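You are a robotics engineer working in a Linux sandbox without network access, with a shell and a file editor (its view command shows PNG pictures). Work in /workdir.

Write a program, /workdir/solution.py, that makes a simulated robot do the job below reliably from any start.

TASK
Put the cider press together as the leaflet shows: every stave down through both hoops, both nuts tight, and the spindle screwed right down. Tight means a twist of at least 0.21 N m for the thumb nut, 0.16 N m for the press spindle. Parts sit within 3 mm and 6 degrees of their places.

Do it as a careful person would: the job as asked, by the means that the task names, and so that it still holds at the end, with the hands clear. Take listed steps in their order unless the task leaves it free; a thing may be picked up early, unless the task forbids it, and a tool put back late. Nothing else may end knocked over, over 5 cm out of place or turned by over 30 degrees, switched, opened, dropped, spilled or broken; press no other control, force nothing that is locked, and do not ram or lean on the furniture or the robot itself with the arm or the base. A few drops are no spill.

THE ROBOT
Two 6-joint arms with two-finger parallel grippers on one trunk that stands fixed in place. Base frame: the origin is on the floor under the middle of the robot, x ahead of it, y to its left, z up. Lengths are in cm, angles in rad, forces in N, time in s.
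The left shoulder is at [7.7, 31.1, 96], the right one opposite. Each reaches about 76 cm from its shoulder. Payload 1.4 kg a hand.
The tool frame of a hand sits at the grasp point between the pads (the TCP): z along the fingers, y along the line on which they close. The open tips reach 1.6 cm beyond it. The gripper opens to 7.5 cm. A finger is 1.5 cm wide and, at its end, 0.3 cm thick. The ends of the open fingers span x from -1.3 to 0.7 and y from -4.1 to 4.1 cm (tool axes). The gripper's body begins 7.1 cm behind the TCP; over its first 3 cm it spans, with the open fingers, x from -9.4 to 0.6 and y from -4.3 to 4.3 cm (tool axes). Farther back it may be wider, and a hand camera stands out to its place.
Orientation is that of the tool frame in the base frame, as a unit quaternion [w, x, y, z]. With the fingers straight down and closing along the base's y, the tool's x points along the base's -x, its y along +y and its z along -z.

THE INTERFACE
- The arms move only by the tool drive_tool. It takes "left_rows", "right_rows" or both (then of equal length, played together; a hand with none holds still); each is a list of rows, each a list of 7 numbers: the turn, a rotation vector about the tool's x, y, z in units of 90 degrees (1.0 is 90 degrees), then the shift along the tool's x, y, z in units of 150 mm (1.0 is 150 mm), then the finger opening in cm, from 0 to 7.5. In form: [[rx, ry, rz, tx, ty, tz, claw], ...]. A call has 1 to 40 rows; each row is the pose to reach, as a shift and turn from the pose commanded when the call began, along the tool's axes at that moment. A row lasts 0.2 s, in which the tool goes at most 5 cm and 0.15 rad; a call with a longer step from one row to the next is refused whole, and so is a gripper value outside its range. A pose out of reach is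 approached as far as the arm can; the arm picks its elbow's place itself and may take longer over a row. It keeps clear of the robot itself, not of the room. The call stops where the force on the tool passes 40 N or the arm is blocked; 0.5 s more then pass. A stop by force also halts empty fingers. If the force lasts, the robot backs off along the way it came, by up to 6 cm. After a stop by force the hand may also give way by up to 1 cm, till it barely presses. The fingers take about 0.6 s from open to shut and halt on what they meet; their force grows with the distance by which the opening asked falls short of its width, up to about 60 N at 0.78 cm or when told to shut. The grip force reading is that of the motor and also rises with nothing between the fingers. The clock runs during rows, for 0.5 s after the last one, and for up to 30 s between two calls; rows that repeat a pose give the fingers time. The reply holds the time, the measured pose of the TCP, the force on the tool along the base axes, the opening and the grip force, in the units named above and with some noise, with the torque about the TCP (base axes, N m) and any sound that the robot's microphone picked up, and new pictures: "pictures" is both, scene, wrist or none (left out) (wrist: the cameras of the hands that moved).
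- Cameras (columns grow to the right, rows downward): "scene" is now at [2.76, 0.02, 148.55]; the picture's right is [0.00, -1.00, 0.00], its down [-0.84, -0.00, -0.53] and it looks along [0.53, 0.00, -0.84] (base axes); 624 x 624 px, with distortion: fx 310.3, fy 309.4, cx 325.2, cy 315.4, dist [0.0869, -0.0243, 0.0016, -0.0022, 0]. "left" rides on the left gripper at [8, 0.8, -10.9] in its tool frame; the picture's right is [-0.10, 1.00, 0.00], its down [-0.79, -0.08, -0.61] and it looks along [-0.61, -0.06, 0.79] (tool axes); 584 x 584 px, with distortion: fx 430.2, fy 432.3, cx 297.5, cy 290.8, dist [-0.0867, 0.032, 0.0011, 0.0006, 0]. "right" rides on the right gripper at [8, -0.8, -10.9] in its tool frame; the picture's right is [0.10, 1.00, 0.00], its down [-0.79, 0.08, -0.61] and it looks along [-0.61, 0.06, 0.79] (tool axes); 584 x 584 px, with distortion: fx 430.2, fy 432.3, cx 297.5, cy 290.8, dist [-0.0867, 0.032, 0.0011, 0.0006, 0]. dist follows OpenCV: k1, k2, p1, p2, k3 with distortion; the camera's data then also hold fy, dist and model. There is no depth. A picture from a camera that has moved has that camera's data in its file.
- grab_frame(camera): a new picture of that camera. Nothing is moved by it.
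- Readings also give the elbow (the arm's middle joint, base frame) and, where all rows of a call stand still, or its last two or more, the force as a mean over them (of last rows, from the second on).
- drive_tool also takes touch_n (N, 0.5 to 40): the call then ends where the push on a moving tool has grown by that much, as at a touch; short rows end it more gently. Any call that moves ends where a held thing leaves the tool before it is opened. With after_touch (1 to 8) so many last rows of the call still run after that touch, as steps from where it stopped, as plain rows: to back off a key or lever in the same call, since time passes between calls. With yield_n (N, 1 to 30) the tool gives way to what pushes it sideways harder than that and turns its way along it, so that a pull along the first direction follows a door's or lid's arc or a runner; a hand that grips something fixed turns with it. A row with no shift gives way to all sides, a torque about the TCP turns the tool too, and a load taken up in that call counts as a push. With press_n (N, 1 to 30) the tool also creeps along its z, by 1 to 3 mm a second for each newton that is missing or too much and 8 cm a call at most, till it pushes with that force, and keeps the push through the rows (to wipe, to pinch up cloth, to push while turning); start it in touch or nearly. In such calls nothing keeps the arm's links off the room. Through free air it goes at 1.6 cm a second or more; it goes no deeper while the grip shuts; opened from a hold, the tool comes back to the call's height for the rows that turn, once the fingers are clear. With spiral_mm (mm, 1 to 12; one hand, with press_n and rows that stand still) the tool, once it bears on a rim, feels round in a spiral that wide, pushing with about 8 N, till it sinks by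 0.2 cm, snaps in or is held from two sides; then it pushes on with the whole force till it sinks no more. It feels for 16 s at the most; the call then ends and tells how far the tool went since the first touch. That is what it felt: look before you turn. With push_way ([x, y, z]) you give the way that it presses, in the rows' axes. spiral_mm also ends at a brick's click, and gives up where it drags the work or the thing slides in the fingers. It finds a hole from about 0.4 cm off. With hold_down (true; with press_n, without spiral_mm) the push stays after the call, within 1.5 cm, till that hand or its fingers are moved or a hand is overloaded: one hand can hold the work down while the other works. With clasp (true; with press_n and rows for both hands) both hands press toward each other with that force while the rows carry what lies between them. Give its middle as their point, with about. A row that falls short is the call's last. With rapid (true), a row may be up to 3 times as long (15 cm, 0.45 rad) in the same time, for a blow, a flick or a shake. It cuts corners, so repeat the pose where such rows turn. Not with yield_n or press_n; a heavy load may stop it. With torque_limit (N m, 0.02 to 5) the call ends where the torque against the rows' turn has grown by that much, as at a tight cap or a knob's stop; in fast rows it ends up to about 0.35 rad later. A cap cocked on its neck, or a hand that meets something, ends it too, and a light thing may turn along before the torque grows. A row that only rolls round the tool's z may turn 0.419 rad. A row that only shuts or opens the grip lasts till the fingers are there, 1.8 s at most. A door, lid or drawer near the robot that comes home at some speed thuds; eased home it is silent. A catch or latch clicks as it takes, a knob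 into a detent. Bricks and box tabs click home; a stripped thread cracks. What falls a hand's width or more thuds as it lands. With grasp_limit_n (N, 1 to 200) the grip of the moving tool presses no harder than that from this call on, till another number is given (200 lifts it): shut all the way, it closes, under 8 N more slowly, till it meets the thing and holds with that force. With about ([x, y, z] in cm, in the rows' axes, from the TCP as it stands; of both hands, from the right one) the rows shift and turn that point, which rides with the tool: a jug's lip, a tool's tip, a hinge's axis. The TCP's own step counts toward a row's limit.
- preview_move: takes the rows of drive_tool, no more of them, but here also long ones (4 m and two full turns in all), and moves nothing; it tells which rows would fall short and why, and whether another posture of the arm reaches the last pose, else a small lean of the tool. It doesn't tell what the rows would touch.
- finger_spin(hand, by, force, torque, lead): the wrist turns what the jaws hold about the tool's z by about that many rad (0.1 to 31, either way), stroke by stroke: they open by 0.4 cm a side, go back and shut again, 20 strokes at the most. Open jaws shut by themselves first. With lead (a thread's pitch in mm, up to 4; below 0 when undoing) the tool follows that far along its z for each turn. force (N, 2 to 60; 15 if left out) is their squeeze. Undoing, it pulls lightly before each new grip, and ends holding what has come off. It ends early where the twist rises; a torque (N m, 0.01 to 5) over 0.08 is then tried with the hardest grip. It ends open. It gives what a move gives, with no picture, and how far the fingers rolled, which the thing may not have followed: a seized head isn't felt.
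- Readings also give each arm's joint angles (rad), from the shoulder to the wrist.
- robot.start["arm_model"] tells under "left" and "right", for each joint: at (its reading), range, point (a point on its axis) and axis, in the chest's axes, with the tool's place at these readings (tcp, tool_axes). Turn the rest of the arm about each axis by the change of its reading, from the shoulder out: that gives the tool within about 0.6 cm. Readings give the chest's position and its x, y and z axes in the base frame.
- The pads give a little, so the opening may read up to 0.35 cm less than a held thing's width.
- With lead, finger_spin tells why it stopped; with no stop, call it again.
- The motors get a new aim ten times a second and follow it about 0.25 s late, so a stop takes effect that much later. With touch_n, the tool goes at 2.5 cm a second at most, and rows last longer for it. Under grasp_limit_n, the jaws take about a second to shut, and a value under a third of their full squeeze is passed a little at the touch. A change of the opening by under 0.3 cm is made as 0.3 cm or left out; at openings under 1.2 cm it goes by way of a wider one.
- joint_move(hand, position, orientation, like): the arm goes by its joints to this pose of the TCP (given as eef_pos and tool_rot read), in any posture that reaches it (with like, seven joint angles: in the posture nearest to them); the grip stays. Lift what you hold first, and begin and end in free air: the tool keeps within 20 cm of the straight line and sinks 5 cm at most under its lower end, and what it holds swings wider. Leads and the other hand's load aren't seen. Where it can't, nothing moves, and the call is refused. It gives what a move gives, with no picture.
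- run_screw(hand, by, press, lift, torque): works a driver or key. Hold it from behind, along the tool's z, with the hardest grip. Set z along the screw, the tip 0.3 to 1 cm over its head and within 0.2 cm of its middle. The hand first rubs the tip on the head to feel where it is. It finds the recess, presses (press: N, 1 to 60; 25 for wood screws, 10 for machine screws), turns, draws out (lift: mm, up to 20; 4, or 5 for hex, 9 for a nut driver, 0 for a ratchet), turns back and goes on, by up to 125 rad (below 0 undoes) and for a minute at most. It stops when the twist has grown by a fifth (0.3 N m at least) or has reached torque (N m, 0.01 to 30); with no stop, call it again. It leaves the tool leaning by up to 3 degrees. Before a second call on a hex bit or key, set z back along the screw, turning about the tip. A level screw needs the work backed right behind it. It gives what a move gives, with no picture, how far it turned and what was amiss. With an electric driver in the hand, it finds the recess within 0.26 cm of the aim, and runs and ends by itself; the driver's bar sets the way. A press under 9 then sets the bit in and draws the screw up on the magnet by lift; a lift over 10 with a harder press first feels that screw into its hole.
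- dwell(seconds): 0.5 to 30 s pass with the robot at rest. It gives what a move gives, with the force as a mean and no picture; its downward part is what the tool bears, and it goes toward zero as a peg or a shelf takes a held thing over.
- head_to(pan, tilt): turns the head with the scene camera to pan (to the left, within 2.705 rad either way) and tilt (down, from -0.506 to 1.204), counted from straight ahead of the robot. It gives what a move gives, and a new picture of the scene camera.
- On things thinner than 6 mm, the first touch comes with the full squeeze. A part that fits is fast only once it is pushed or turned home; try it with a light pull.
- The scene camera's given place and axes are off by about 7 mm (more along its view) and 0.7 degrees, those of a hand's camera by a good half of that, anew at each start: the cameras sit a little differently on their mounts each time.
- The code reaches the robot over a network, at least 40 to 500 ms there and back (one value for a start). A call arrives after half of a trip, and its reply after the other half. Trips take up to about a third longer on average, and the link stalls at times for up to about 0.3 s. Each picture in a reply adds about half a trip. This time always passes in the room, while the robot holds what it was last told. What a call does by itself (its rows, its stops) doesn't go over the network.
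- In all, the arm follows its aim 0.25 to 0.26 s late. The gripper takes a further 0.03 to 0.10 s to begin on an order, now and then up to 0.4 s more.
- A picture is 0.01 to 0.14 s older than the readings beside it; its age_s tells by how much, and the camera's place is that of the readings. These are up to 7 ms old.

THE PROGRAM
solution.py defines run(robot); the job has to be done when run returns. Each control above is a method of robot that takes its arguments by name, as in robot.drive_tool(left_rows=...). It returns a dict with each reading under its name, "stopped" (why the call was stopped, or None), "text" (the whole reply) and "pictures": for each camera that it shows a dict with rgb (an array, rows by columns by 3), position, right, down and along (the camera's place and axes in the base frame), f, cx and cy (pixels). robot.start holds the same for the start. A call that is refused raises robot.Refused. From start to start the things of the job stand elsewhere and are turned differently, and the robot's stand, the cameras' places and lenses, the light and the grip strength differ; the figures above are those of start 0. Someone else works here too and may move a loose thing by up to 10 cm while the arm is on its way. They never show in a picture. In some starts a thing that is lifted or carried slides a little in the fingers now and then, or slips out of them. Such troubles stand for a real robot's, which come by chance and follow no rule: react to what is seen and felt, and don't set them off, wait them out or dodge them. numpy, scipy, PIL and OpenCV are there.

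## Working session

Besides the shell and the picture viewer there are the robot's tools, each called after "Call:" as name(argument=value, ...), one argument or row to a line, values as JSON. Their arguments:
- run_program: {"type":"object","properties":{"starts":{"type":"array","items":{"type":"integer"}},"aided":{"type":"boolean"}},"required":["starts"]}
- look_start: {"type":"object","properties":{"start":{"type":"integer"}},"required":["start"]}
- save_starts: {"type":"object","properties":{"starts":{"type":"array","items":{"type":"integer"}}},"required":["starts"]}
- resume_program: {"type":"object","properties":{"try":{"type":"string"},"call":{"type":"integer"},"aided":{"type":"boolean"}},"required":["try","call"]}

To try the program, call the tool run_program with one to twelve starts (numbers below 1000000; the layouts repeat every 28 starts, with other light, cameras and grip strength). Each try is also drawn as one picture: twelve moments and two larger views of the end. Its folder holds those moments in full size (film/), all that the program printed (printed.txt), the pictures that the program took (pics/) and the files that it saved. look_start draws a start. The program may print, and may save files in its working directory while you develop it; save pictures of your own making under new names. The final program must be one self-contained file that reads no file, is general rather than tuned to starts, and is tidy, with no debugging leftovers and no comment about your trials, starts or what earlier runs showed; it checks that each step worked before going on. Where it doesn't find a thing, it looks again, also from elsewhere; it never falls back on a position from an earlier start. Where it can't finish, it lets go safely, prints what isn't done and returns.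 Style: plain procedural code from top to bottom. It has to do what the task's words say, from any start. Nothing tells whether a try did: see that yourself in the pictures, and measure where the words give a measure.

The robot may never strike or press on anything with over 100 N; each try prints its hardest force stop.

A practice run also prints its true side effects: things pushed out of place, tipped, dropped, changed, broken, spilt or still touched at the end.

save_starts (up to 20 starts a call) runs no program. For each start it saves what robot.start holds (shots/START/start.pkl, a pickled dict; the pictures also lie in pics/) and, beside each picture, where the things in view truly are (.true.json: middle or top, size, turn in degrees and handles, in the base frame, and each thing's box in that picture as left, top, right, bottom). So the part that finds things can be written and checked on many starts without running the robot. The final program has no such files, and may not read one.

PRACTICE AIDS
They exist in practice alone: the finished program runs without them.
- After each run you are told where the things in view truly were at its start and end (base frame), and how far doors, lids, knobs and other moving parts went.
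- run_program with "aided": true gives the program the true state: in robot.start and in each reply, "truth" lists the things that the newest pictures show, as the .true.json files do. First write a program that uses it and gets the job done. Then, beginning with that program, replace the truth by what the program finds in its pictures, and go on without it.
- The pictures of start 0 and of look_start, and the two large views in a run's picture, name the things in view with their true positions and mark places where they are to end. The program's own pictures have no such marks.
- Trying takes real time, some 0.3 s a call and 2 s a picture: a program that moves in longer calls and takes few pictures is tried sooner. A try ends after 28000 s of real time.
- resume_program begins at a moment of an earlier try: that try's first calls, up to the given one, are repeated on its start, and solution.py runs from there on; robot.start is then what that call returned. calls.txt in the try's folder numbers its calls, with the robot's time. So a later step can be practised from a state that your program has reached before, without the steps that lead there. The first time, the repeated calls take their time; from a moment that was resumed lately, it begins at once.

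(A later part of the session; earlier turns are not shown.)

```bash
cd /workdir && wc -l p/*.py && cat p/08_work.py
```

```text
   177 p/01_geometry.py
   167 p/02_shapes.py
   202 p/03_edges.py
   301 p/04_belief.py
   251 p/05_moves.py
   279 p/06_find.py
   281 p/07_plan.py
   149 p/07b_look.py
   310 p/08_work.py
   105 p/09_screw.py
   173 p/09b_pan.py
    99 p/09c_run.py
    93 p/dev.py
    37 p/x1.py
    63 p/x2.py
    16 p/x3.py
    47 p/x4.py
    40 p/x5.py
    22 p/x6.py
     4 p/x7.py
     7 p/x8.py
    23 p/x9.py
  2846 total


# ---------------------------------------------------------------- taking and fitting parts

def relook(cams, thing, least=.33):
    """Looks at a standing thing again, allowing for ever more that it has moved. If it is not there, it counts as lost."""
    base = base_of(thing)
    neighbours = [other for other in others_than([]) if not other['hand'] and norm(pivot(base_of(other)) - pivot(thing)) < 22]
    for shift, angle, astray, worth in ((.08, .005, 0, least), (.8, .1, 0, .33 * (least > 0)), (.08, .005, base is not thing, .42)):
        teams = [([thing], worth), (with_riders(base), worth if base is thing else .33)]
        if see_anew(cams, [(base, spread(shift, angle, 0, 0)), (thing, astray * spread(.6, .1))], teams, neighbours):
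            return True
    lose(thing if fits(with_riders(base), .3) else base)
    return False


def grasp(thing, plan):
    """Grips a thing where it stands, and tells whether that worked."""
    hand, grip = plan['hand'], plan['grip']
    planned, openings = thing['T'], np.minimum(plan['across'] + np.arange(JAW_GAP, 3, .25), 7.5)
    way = np.array([[backed(planned @ grip, back)] * len(openings) for back in (0, 1, 2, 4, APPROACH)])
    gap = clearance(hand, way, openings, obstacles())
    opening = openings[(np.minimum(gap, 1.2).mean(0) + 4 * np.minimum(gap.min(0) - .1, 0) + .02 * openings).argmax()]
    if not travel(hand, way[-1, 0], opening, then=way[:1, 0]):
        return False
    for back, step in ((3., 1.), (0., .6)):
        # In the rack a stave may be hidden by the others, which then show where it is.
        if not relook([snap(hand)], thing, 0 if base_of(thing)['kind'] == 'rack' else .33):
            return False
        moved = twist_to(planned, thing['T'])
        if norm(moved[:3]) > .6 or norm(moved[3:]) > .1:
            return False
        # The beam's bush is so low that the fingertips have to bear on the beam.
        goal = raised(thing['T'] @ grip, -.4 * (thing['kind'] == 'beam' and plan['across'] < 3))
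        if clearance(hand, backed(goal, np.arange(3.)[:, None]), opening, obstacles([thing])).min() < -.15:
            return False
        if stopped := glide(hand, backed(goal, back), step):
            break
    trace('at grip', thing['kind'], twist_to(goal, tool(hand)), NOW['reply'][hand + '_wrist_force'])
    if not stopped:
        set_jaws(hand, 0., grasp_limit_n=200)
    trace('width', width(hand), plan['across'], opening, NOW['reply'][hand + '_grip_force'])
    if stopped or abs(width(hand) + .1 - plan['across']) > .45:
        set_jaws(hand, opening)
        withdraw(hand)
        doubt(base_of(thing), spread(.5, .05, 0, 0))
        lose(thing)
        return False
    return True


def take(thing, plan):
    """Grips a part and lifts it. Tells whether that worked."""
    if not grasp(thing, plan):
        return False
    hand, grip = plan['hand'], plan['grip']
    lift, off = lift_for(thing), twist_to(np.eye(4), inv(tool(hand)) @ thing['T'] @ grip) * [1, 0, 1, 0, 1, 0]
    T = twisted(np.eye(4), off) @ inv(grip)
    if thing['kind'] == 'spindle' and abs(T[1, 2]) < .5:
        T = pose(rot(T[1, 2] * np.cross(EY, T[:3, 2])), UP) @ shifted(T, -UP)
    settle_thing(thing, T, spread(.12, .025), hand=hand)
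    thing.update(seat=None, across=width(hand) + .1)
    set_load(hand, MASS[thing['kind']])
    glide(hand, raised(aimed(hand), lift), 1.)
    return True


def let_go(hand, T, cov, on=None):
    """Opens the hand, believing its load to come to rest at T, and draws back."""
    thing, opening = held(hand), width(hand) + .8
    set_jaws(hand, opening)
    settle_thing(thing, T, cov, on)
    set_load(hand, 0.)
    withdraw(hand)


def misfit(thing, seat):
    """How far a part is from its seat: sideways (at its fitting points), in height, and in tilt."""
    D = inv(seat_pose(seat)) @ where(thing)
    points = np.array([[-ROD, 0, 0], [ROD, 0, 0]]) if thing['kind'] in ('hoop', 'beam') else np.zeros((1, 3))
    D = D @ TURNED_OVER[thing['kind']] if D[2, 2] < 0 and thing['kind'] in TURNED_OVER else D
    there = carried(D, points)
    return norm(there[:, None, :2] - points[:, :2]).min(1).max(), there[:, 2].max(), np.arccos(min(D[2, 2], 1))


def see_held(hand, eyes, at_press):
    """Measures where a hand's load is, against the press or against whatever else shows. Tells whether it was seen."""
    thing, pan, cams, best = held(hand), of_kind('pan')[0], [snap(eye) for eye in eyes], 0
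    for slip, angle, shift in ((.08, .015, .03), (.6, .15, .5), (1.2, .4, .1), (.3, .1, 1.5)):
        doubts = [(thing, np.diag([slip, .03, slip, angle / 3, angle, angle / 3]) ** 2), (pan, spread(shift, shift / 10, 0, 0) * at_press)]
        teams = [([thing], max(best + .08, .33))] + [(press(), .33)] * at_press
        # A middling fit may be a wrong one, so the part is then also tried where it may have slid to.
        if best < .5 and see_anew(cams, doubts, teams, [] if at_press else others_than([])):
            best = thing['worth']
    if not best and at_press and sum(part['points'] for part in press()) > 100 and not fits(press(), .33):
        lose(pan)
    return best > 0


def feasible(hand, poses):
    """Tells whether a hand can take poses and open a little there."""
    return ease(hand, poses).min(0) > 0 and clearance(hand, poses, width(hand) + .6, obstacles()).min(0) > -.05


def fit_in(thing, plan, seat):
    """Lowers a held part to its seat, checking by sight that it goes in. Tells whether it is there, still held."""
    hand, kind = plan['hand'], thing['kind']
    way_round, entry = inv(seat_pose(seat)) @ plan['goal'], ENTRY[kind]

    def above(height):
        return raised(seat_pose(seat) @ way_round, height) @ inv(thing['T'])

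    heights = np.array([entry + 1, CLEAR[kind] + 1.5, entry / 2, plan['drop']])
    way = above(heights)
    if not travel(hand, way[1], then=way):
        return False
    mouths = [[-ROD, 0, 0], [ROD, 0, 0]] if kind in ('hoop', 'beam') else [[0, 0, 0]]
    marks = carried(raised(seat_pose(seat), entry + 5.6 * (kind == 'hoop')), mouths)
    eyes = eyes_on(hand, np.vstack([around(mark, 1) for mark in marks]), way)
    if not see_held(hand, eyes, True):
        return False
    for _ in range(5):
        if not feasible(hand, above(heights)):
            trace('not feasible', kind)
            return False
        glide(hand, above(entry + .7), 1.)
        if not see_held(hand, eyes, True):
            return False
        trace('over', kind, misfit(thing, seat))
        for _ in range(3):
            glide(hand, above(entry + .35), .2)
            trace('near', kind, misfit(thing, seat))
            if misfit(thing, seat)[0] < .13:
                break
            glide(hand, above(entry + 1.), .4)
        depth = min(entry - plan['drop'], 1.)
        stopped = glide(hand, above(entry - min(depth + .15, 1.)), .15)
        trace('felt', kind, misfit(thing, seat), NOW['reply'][hand + '_wrist_force'])
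        COV[AT[hand][WANDER], AT[hand][WANDER]] += np.repeat([.2, .006], 3) ** 2
        seen = see_held(hand, eyes, True)
        trace('in', kind, misfit(thing, seat), seen)
        if seen and not stopped and misfit(thing, seat)[1] < entry - .55 * depth:
            stopped = glide(hand, above(plan['drop'] + .1), .5)
            trace('down', kind, misfit(thing, seat), NOW['reply'][hand + '_wrist_force'])
            if not stopped and kind == 'beam':
                # The beam may catch on the rods at this height, so it is eased on with small circles.
                circles = np.r_[.2 * turn(UP, np.arange(16) * np.pi / 4)[:, :, 0], np.zeros((2, 3))]
                stopped = play({hand: commands_for(hand, shifted(above(plan['drop'] - .35), circles))}, free=False)
                trace('eased', misfit(thing, seat), NOW['reply'][hand + '_wrist_force'])
            if not stopped and misfit(thing, seat)[1] < plan['drop'] + .55:
                return True
        glide(hand, raised(aimed(hand), entry + 1 - misfit(thing, seat)[1]), .5)
        fade(hand, 0.)
        doubt(thing, spread(.3, .05))
    return False


def set_down(thing, goal):
    """Puts a held part on the table, and tells whether it has left the hand."""
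    hand = thing['hand']
    if travel(hand, raised(goal, 2.5) @ inv(thing['T']), then=[goal @ inv(thing['T'])]):
        see_held(hand, [hand], False)
        if feasible(hand, raised(goal, np.array([0, 2.])) @ inv(thing['T'])):
            glide(hand, goal @ inv(thing['T']), .5)
            let_go(hand, goal, spread(.25, .04, 0, 0))
            # A part that lies may have rolled or tipped, so it is looked for afresh.
            if relook([snap(hand)], thing) and not upright(goal):
                lose(thing)
    return not held(hand)


def put_aside(thing):
    """Empties a hand on to a free place on the table."""
    hand = thing['hand']
    for way in RESTS[thing['kind']]:
        goals = np.array([alike(thing['kind'], T) for T in free_places(thing, way, 150)]).reshape(-1, 4, 4)
        tools = raised(goals @ inv(thing['T']), np.array([[0], [2.5]]))
        good = np.flatnonzero(ease(hand, tools).min(0, initial=9) > .1)[:300]
        good = good[clearance(hand, tools[0, good], width(hand) + 1, obstacles()) > .3]
        for i in good[np.argsort(norm(tools[0, good, :3, 3] - tool(hand)[:3, 3]))[:3]]:
            if set_down(thing, goals[i]):
                return
    raise RuntimeError('there is no place to put the ' + thing['kind'] + ' down')


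def relay(thing, plan):
    """Moves a part to another place on the table, and tells whether that worked."""
    trace('RELAY', thing['kind'], plan['hand'], plan['worth'], thing['T'][:3, 3], plan['goal'][:3, 3])
    try:
        taken = take(thing, plan)
        if taken and not set_down(thing, plan['goal']):
            put_aside(thing)
        return taken
    except InterruptedError as mishap:
        print('Looking again:', mishap)
        return False


def fetch(thing, plan):
    """Hooks a fingertip into a part that is too far away to be gripped, and draws it nearer."""
    hand, planned = plan['hand'], thing['T']
    trace('FETCH', thing['kind'], hand, plan['worth'], plan['way'])
    if travel(hand, raised(planned @ plan['over'], 2.), 1.5) and relook([snap(hand)], thing) and norm(twist_to(planned, thing['T'])[:3]) < .6:
        set_jaws(hand, 0., grasp_limit_n=LIGHT_GRIP)
        glide(hand, raised(thing['T'] @ plan['over'], -.6), .5, free=False)
        glide(hand, shifted(aimed(hand), plan['way']), .5, free=False)
        glide(hand, raised(aimed(hand), 2.5), .5)
        settle_thing(thing, shifted(thing['T'], plan['way']), spread(1., .2, 0, 0))
        set_jaws(hand, 5.)
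        relook([snap(hand)], thing)


def lasso(thing):
    """Lowers the hoop frame round a small part that is too far away to be gripped, and pulls that part nearer."""
    hoop = of_kind('hoop')[0]
    plan = lasso_plan(hoop, thing, pick_options(hoop, hoop['T'], ANY_GRIPS))
    trace('LASSO', thing['kind'], plan and (plan['hand'], plan['worth']))
    if not plan:
        possible = lasso_plan(hoop, thing, [(hand, *ANY_GRIPS['hoop'][:2], -ANY_GRIPS['hoop'][2]) for hand in HANDS])
        if plan := possible and relay_plan(hoop, lambda T: lasso_plan(hoop, thing, pick_options(hoop, T, ANY_GRIPS)), [0 * EX]):
            relay(hoop, plan)
        return
    hand, planned = plan['hand'], thing['T']
    if not take(hoop, plan):
        return
    way = shifted(plan['goal'], np.array([plan['rise'] * UP, 0 * UP, plan['way']])) @ inv(hoop['T'])
    eyes = travel(hand, way[0], then=way) and eyes_on(hand, around(pivot(thing), 2), way)
    if eyes and see_held(hand, eyes, False) and relook([snap(eye) for eye in eyes], thing, .2):
        goal = shifted(plan['goal'], twist_to(planned, thing['T'])[:3])
        if norm(twist_to(goal, plan['goal'])) < 1 and not glide(hand, goal @ inv(hoop['T']), .5):
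            glide(hand, shifted(aimed(hand), plan['way']), .5, free=False)
            glide(hand, shifted(aimed(hand), -unit(plan['way'])), .5)
            glide(hand, raised(aimed(hand), plan['rise']), .6)
            settle_thing(thing, shifted(thing['T'], plan['way'] - .7 * unit(plan['way'])), spread(1., .01, 0))
            relook([snap(eye) for eye in eyes], thing)
    put_aside(hoop)


def seated(thing, seat):
    """Tells whether a part is in its seat, or on the start of its thread."""
    aside, high, tilt = misfit(thing, seat)
    return aside < .35 and high < THREAD_TOP.get(thing['kind'], 0) + .35 and tilt < .1


def seat_part(thing, plan, seat):
    """Takes a part to its seat, lets go, and looks where it has come to rest."""
    hand, kind = plan['hand'], thing['kind']
    trace('PLAN', kind, hand, plan['worth'], plan['across'], plan['drop'], np.degrees(np.arccos(-(plan['goal'] @ plan['grip'])[2, 2])))
    way_round = inv(seat_pose(seat)) @ plan['goal']
    try:
        if take(thing, plan) and fit_in(thing, plan, seat):
            let_go(hand, raised(seat_pose(seat) @ way_round, THREAD_TOP.get(kind, 0.)), spread(.08, .01, .5, .03), seat['on'])
            relook([snap(eye) for eye in HANDS], thing)
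            trace('SEATED', kind, not thing['lost'] and seated(thing, seat), misfit(thing, seat))
        elif held(hand):
            put_aside(thing)
    except InterruptedError as mishap:
        print('Looking again:', mishap)


def loose_parts():
    return [thing for thing in THINGS if thing['kind'] in MASS and not thing['seat'] and base_of(thing)['kind'] != 'rack']


def bring_nearer(loose, seats):
    """Moves one of some parts, none of which can be taken straight to a seat, or else has it looked for afresh."""
    thing = min(loose, key=lambda thing: thing['tries'])
    thing['tries'] += 1
    if thing['tries'] > 9:
        raise RuntimeError('I cannot reach to put in the ' + thing['kind'])
    ways, middle = RESTS[thing['kind']], seat_pose(seats[0])[:3, 3]
    plan = relay_plan(thing, lambda T: next(filter(None, (seat_plan(thing, seat, T) for seat in seats[:2])), None), ways)
    if not plan and not upright(thing['T']):
        plan = relay_plan(thing, lambda T: dict(worth=9) if upright(T) else raising_plan(thing, T), ways)
    if plan := plan or relay_plan(thing, lambda T: dict(worth=.6 - .02 * norm(T[:3, 3] - middle)), ways):
        relay(thing, plan)
    elif blocking := [other for other in loose_parts() if best_pick(thing)[0] < 0 < min(best_pick(thing, [other])[0], best_pick(other)[0])]:
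        if plan := relay_plan(blocking[0], lambda T: dict(worth=.02 * norm(T[:3, 3] - pivot(thing))), RESTS[blocking[0]['kind']]):
            relay(blocking[0], plan)
    elif plan := hook_plan(thing):
        fetch(thing, plan)
    elif not thing['on']:
        lose(thing)


def fill(kind, seats):
    """Puts a part of a kind into each of the seats, in their order where that can be done."""
    for _ in range(2 * len(seats) + 12):
        search()
        for seat in seats:
            for thing in of_kind(kind):
                if not thing['seat'] and seated(thing, seat) and not any(other['seat'] is seat for other in THINGS):
                    settle_thing(thing, thing['T'], spread(.06, .01), seat['on'])
                    thing['seat'] = seat
        free = [seat for seat in seats if not any(thing['seat'] is seat for thing in THINGS)]
        if not free:
            return
        loose = [thing for thing in of_kind(kind) if not thing['seat']]
        loose.sort(key=lambda thing: (base_of(thing)['kind'] == 'rack', from_arms(pivot(thing))))
        loose = [thing for thing in loose if base_of(thing)['kind'] == 'pan'] or loose[:4]
        for seat in free:
            plans = [(plan, thing) for thing in loose if (plan := seat_plan(thing, seat, thing['T']))]
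            if plans:
                plan, thing = max(plans, key=lambda item: item[0]['worth'])
                seat_part(thing, plan, seat)
                thing['tries'] += 1
                break
        else:
            bring_nearer(loose, free)
    raise RuntimeError('the ' + kind + ' does not go in')
```

```bash
cd /workdir && cat p/05_moves.py
```

```text
# ---------------------------------------------------------------- keeping clear

ARMS_APART = 5.


def standing(skip=()):
    """All that stands about, as [(prisms, pose)].

    A lost thing may be anywhere near its last place, and ghosts are what a plan has to leave room for.
    """
    things = [(BULK[thing['kind']], thing['T']) for thing in others_than(skip) if not thing['hand']]
    for thing in THINGS:
        if thing['lost'] and thing['was'] and not thing['on']:
            corners = carried(thing['T'], MODEL[thing['kind']]['points']) - pivot(thing)
            things.append((np.array([[0, 0, -30, corners[:, 2].max(), 0, 0, norm(corners[:, :2]).max() + 5, 99]]), pose(p=pivot(thing))))
    return things + NOW['walls'] + NOW['ghosts'] + [(BULK['trunk'], np.eye(4))]


def obstacles(skip=()):
    return prism_set(standing(skip))


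def prism_set(placed):
    prisms = np.vstack([p for p, _ in placed])
    frames = np.array([T @ pose(p=[x, y, (bottom + top) / 2]) for p, T in placed for x, y, bottom, top in p[:, :4]])
    half = np.c_[prisms[:, 4:6] + prisms[:, 6:7], (prisms[:, 3] - prisms[:, 2]) / 2]
    return dict(prisms=prisms, frames=frames, half=half, extent=(np.abs(frames[:, :3, :3]) @ half[..., None])[..., 0])


def gaps(points, radii, room, far=3.):
    """The gap between balls and the nearest prism of room, counted up to far."""
    P, r = points.reshape(-1, 3), np.broadcast_to(radii, points.shape[:-1]).ravel()
    gap = np.full(len(P), far)
    for prism, frame, half, extent in zip(room['prisms'], room['frames'], room['half'], room['extent']):
        near = np.flatnonzero(P[:, 2] - r < frame[2, 3] + extent[2] + far)
        near = near[(np.abs(P[near, :2] - frame[:2, 3]) < extent[:2] + far + r[near, None]).all(1)]
        if len(near):
            local = np.abs((P[near] - frame[:3, 3]) @ frame[:3, :3])
            out = local[:, :2] - prism[4:6]
            side = norm(np.maximum(out, 0)) + np.minimum(out.max(1), 0) - prism[6]
            out = np.c_[np.maximum(side, -side - prism[7]), local[:, 2] - half[2]]
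            gap[near] = np.minimum(gap[near], norm(np.maximum(out, 0)) + np.minimum(out.max(1), 0) - r[near])
    return gap.reshape(points.shape[:-1])


def arm_balls(hand, T, opening):
    """Balls that fill hand, wrist and forearm with the tool at the poses T."""
    balls = BALLS[hand]
    points, wrist, _ = chain(hand, inverse(hand, T))
    own = balls[:, :3] + np.multiply.outer(opening, balls[:, 4:] * EY / 2)
    joint = carried(pose(wrist, points[..., 3, :]), [[-6.3, 0, 0], [-3.5, 0, -6], [0, 0, -7.4]])
    forearm = points[..., 2:3, :] + (points[..., 1:2, :] - points[..., 2:3, :]) * np.linspace(.2, 1, 5)[:, None]
    return np.concatenate([carried(T, own), joint, forearm], -2), np.r_[balls[:, 3], 4, 3.3, 4, [4.2] * 5]


def clearance(hand, T, opening, room, cargo=None, partner=None):
    """The least gap that the arm, and points that it carries, keep with the tool at the poses T."""
    points, radii = arm_balls(hand, T, opening)
    if cargo is not None:
        points, radii = np.concatenate([points, carried(T, cargo)], -2), np.r_[radii, np.zeros(len(cargo))]
    gap = np.minimum(gaps(points, radii, room), points[..., 2] - radii - TABLE).min(-1)
    if partner is not None:
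        theirs, sizes = partner
        coarse = (radii > .9) | (np.arange(len(radii)) % 4 == 0)
        points, radii = points[..., coarse, :], radii[coarse]
        apart = norm(points)[..., None] ** 2 + norm(theirs) ** 2 - 2 * points @ theirs.T
        gap = np.minimum(gap, (np.sqrt(np.maximum(apart, 0)) - radii[:, None] - sizes).min((-1, -2)) - ARMS_APART)
    return gap


def cargo_of(hand):
    thing = held(hand)
    return carried(thing['T'], SKIN[thing['kind']]) if thing else None


def as_partner(hand, poses=None):
    """Balls that fill an arm where it is, or at each of some poses."""
    poses = tool(hand)[None] if poses is None else poses
    points, radii = arm_balls(hand, poses, width(hand))
    coarse = (radii > .9) | (np.arange(len(radii)) % 4 == 0)
    points, radii = points[:, coarse].reshape(-1, 3), np.tile(radii[coarse], len(poses))
    if held(hand):
        cargo = carried(poses, cargo_of(hand)).reshape(-1, 3)
        points, radii = np.vstack([points, cargo]), np.r_[radii, np.zeros(len(cargo))]
    return points, radii


def route(hand, goal, opening):
    """Tool poses between which the arm gets to goal by its joints without touching anything, or None."""
    start, room, cargo, partner = tool(hand), obstacles(), cargo_of(hand), as_partner(OTHER[hand])
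    ends = np.array([start, goal])
    near_ends = np.minimum(clearance(hand, ends, opening, room, cargo, partner), 1.5) - .15
    vias = [raised(backed(T, back), up) for T in ends for back, up in ((0, 3), (0, 7), (0, 12), (0, 17), (5, 0), (5, 5), (10, 4), (7, 11))]
    middle = inverse(hand, ends)[:, 0]
    for count in (12, 60):
        towards = RANDOM.uniform(middle.min() - .3, middle.max() + .3, count)
        places = SHOULDER[hand] + turn(UP, towards)[:, :, 0] * RANDOM.uniform(26, 56, (count, 1)) + UP * RANDOM.uniform(2, 20, (count, 1))
        extra = pose(leaning(towards + RANDOM.normal(0, .5, count), RANDOM.uniform(.5, 1.3, count)), places)
        nodes = np.concatenate([np.array(vias), extra])
        nodes = nodes[ease(hand, nodes) > .03]
        nodes = np.concatenate([ends, nodes[clearance(hand, nodes, opening, room, cargo, partner) > 1.5]])
        q = inverse(hand, nodes)
        cost = norm((q[:, None] - q) * [45, 35, 30, 22, 22, 22]) + 4
        free = set()
        while True:
            before = dijkstra(cost, indices=0, return_predecessors=True)[1]
            if before[1] < 0:
                break
            path = [1]
            while path[0]:
                path.insert(0, before[path[0]])
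            for a, b in zip(path, path[1:]):
                if (a, b) not in free:
                    T = forward(hand, np.linspace(q[a], q[b], int(cost[a, b] / 1.5)))
                    away = norm(T[:, None, :3, 3] - ends[:, :3, 3])
                    if (clearance(hand, T, opening, room, cargo, partner) < np.minimum((near_ends + .2 * away).min(1), 1.5)).any():
                        cost[a, b] = cost[b, a] = 0
                        break
                    free.add((a, b))
            else:
                return nodes[path]
    return None


# ---------------------------------------------------------------- moving

def paced(at, step, angle=.13):
    """Poses at(0..1), a row apart, that start and end gently."""
    for n in range(1, 400):
        speed = np.minimum(np.minimum(np.arange(n), np.arange(n)[::-1]) + 1, 3)
        T = at(np.r_[0, np.cumsum(speed) / speed.sum()])
        turns = norm(rotvec(T[1:, :3, :3] @ np.swapaxes(T[:-1, :3, :3], 1, 2)))
        if norm(np.diff(T[:, :3, 3], axis=0)).max() <= step and turns.max() <= angle:
            return list(T[1:])


def straight(A, B, step=1.5):
    return paced(lambda s: twisted(A, np.outer(s, twist_to(A, B))), step)


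def rows_for(hand, commands, opening):
    D = inv(NOW['command'][hand]) @ commands
    return np.c_[rotvec(D[:, :3, :3]) / (np.pi / 2), D[:, :3, 3] / 15, np.full(len(D), opening)].tolist()


def play(commands, free=True, **options):
    """Plays commanded poses {hand: poses}. Returns why the robot stopped on the way, if it did."""
    for k in range(0, max(len(T) for T in commands.values()), 40):
        rows = {hand + '_rows': rows_for(hand, T[k:k + 40], NOW['opening'][hand]) for hand, T in commands.items()}
        reply = NOW['robot'].drive_tool(**rows, **options)
        take_readings(reply)
        stopped = reply['stopped'] or next((key for key in reply if 'out of reach' in key), None)
        for hand, T in commands.items():
            last = T[k:k + 40][-1]
            NOW['calm'][hand] = 0 if stopped else NOW['calm'][hand] + free
            trust = 1 if stopped else free * max(1 / (NOW['calm'][hand] + 1), .12)
            NOW['command'][hand] = twisted(last, trust * twist_to(last, NOW['reading'][hand]))
        trace_play(commands, reply, stopped, options)
        check_loads()
        if stopped:
            return stopped
    return None


def small_steps(hand, commands, angle=.147):
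    """Fills in commands wherever the step from the one before is too long for a row."""
    T = np.concatenate([NOW['command'][hand][None], commands])
    return np.array([row for A, B in zip(T, T[1:]) for row in paced(lambda s: twisted(A, np.outer(s, twist_to(A, B))), 4.8, angle)])


def commands_for(hand, poses, angle=.147):
    """The commands that truly bring the tool to poses."""
    return small_steps(hand, forward(hand, angles_for(hand, np.array(poses))), angle)


def aimed(hand):
    """Where the tool would truly be if it were just where it was told to go."""
    return tool(hand) @ inv(NOW['reading'][hand]) @ NOW['command'][hand]


def glide(hand, goal, step=1.5, **options):
    """Moves the tool in a straight line."""
    return play({hand: commands_for(hand, straight(aimed(hand), goal, step) + [goal])}, **options)


def set_jaws(hand, opening, **options):
    NOW['opening'][hand] = opening
    return play({hand: np.array([NOW['command'][hand]] * 2)}, free=False, **options)


def withdraw(hand):
    """Takes the fingers away from what is between or beside them."""
    start, room = aimed(hand), obstacles()
    ways = np.array([backed(start, 4.5), raised(backed(start, 2.5), 2.5), raised(start, 4.5), backed(start, 3.)])
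    steps = np.array([twisted(start, np.outer([.2, .4, .7, 1], twist_to(start, T))) for T in ways])
    gap = clearance(hand, steps, width(hand), room, partner=as_partner(OTHER[hand]))
    worth = np.interp(gap.min(1), [-3, -.4, .25], [-40, -1.6, 1]) + .2 * np.minimum(gap[:, -1], 1.5)
    worth += 200 * np.minimum(ease(hand, steps).min(1) - .02, 0)
    if ease(hand, ways[worth.argmax()]) > -.02:
        glide(hand, ways[worth.argmax()], 1.)


def park_poses(hand):
    towards, out, high = grid(SIDE[hand] * np.array([.95, .6, .2, -.3]), [30, 25], [6, 12])
    return pose(leaning(towards, .45), SHOULDER[hand] + turn(UP, towards)[:, :, 0] * out[:, None] + UP * high[:, None])


def make_way(hand, partner):
    """Parks an arm if it is near balls that the other one is going to fill."""
    room, opening = obstacles(), width(hand)
    if clearance(hand, tool(hand), opening, room, partner=partner) >= min(clearance(hand, tool(hand), opening, room), 1.5):
        return
    poses = park_poses(hand)
    poses = poses[(ease(hand, poses) > .05) & (clearance(hand, poses, opening, room, partner=partner) > 1.5)]
    if not any(travel(hand, T, ask=False) for T in poses):
        raise RuntimeError('the arms are in each other\'s way')


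def travel(hand, goal, opening=None, then=(), ask=True):
    """Takes the tool to goal round all obstacles, with room for the poses that it will then take. Tells whether it got there."""
    opening = NOW['opening'][hand] if opening is None else opening
    widest = width(hand) if held(hand) else max(opening, width(hand))
    if ease(hand, goal) < 0:
        return False
    if not held(hand) and clearance(hand, tool(hand), widest, obstacles()) < .3:
        withdraw(hand)
    if ask:
        make_way(OTHER[hand], as_partner(hand, np.array([goal, *then])))
    path = route(hand, goal, widest)
    if path is None and ask and travel(OTHER[hand], park_poses(OTHER[hand])[0], ask=False):
        path = route(hand, goal, widest)
    if path is None:
        return False
    q = inverse(hand, path)
    poses = [T for a, b in zip(q, q[1:]) for T in paced(lambda s: forward(hand, a + np.outer(s, b - a)), 3.5 if held(hand) else 4.4)]
    NOW['opening'][hand] = opening
    commands = np.concatenate([NOW['command'][hand][None], commands_for(hand, poses + [goal])])
    if stopped := play({hand: commands[1:]}):
        reached = norm(commands[:, :3, 3] - NOW['reading'][hand][:3, 3]).argmin()
        play({hand: small_steps(hand, commands[:max(reached, 1)][:-6:-1])})
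    return not stopped


def park():
    """Takes both hands up and aside."""
    for hand in HANDS:
        poses = park_poses(hand)
        if norm(twist_to(poses[0], tool(hand))) > 1:
            any(travel(hand, T, None if held(hand) else 7.5, ask=False) for T in poses)
```

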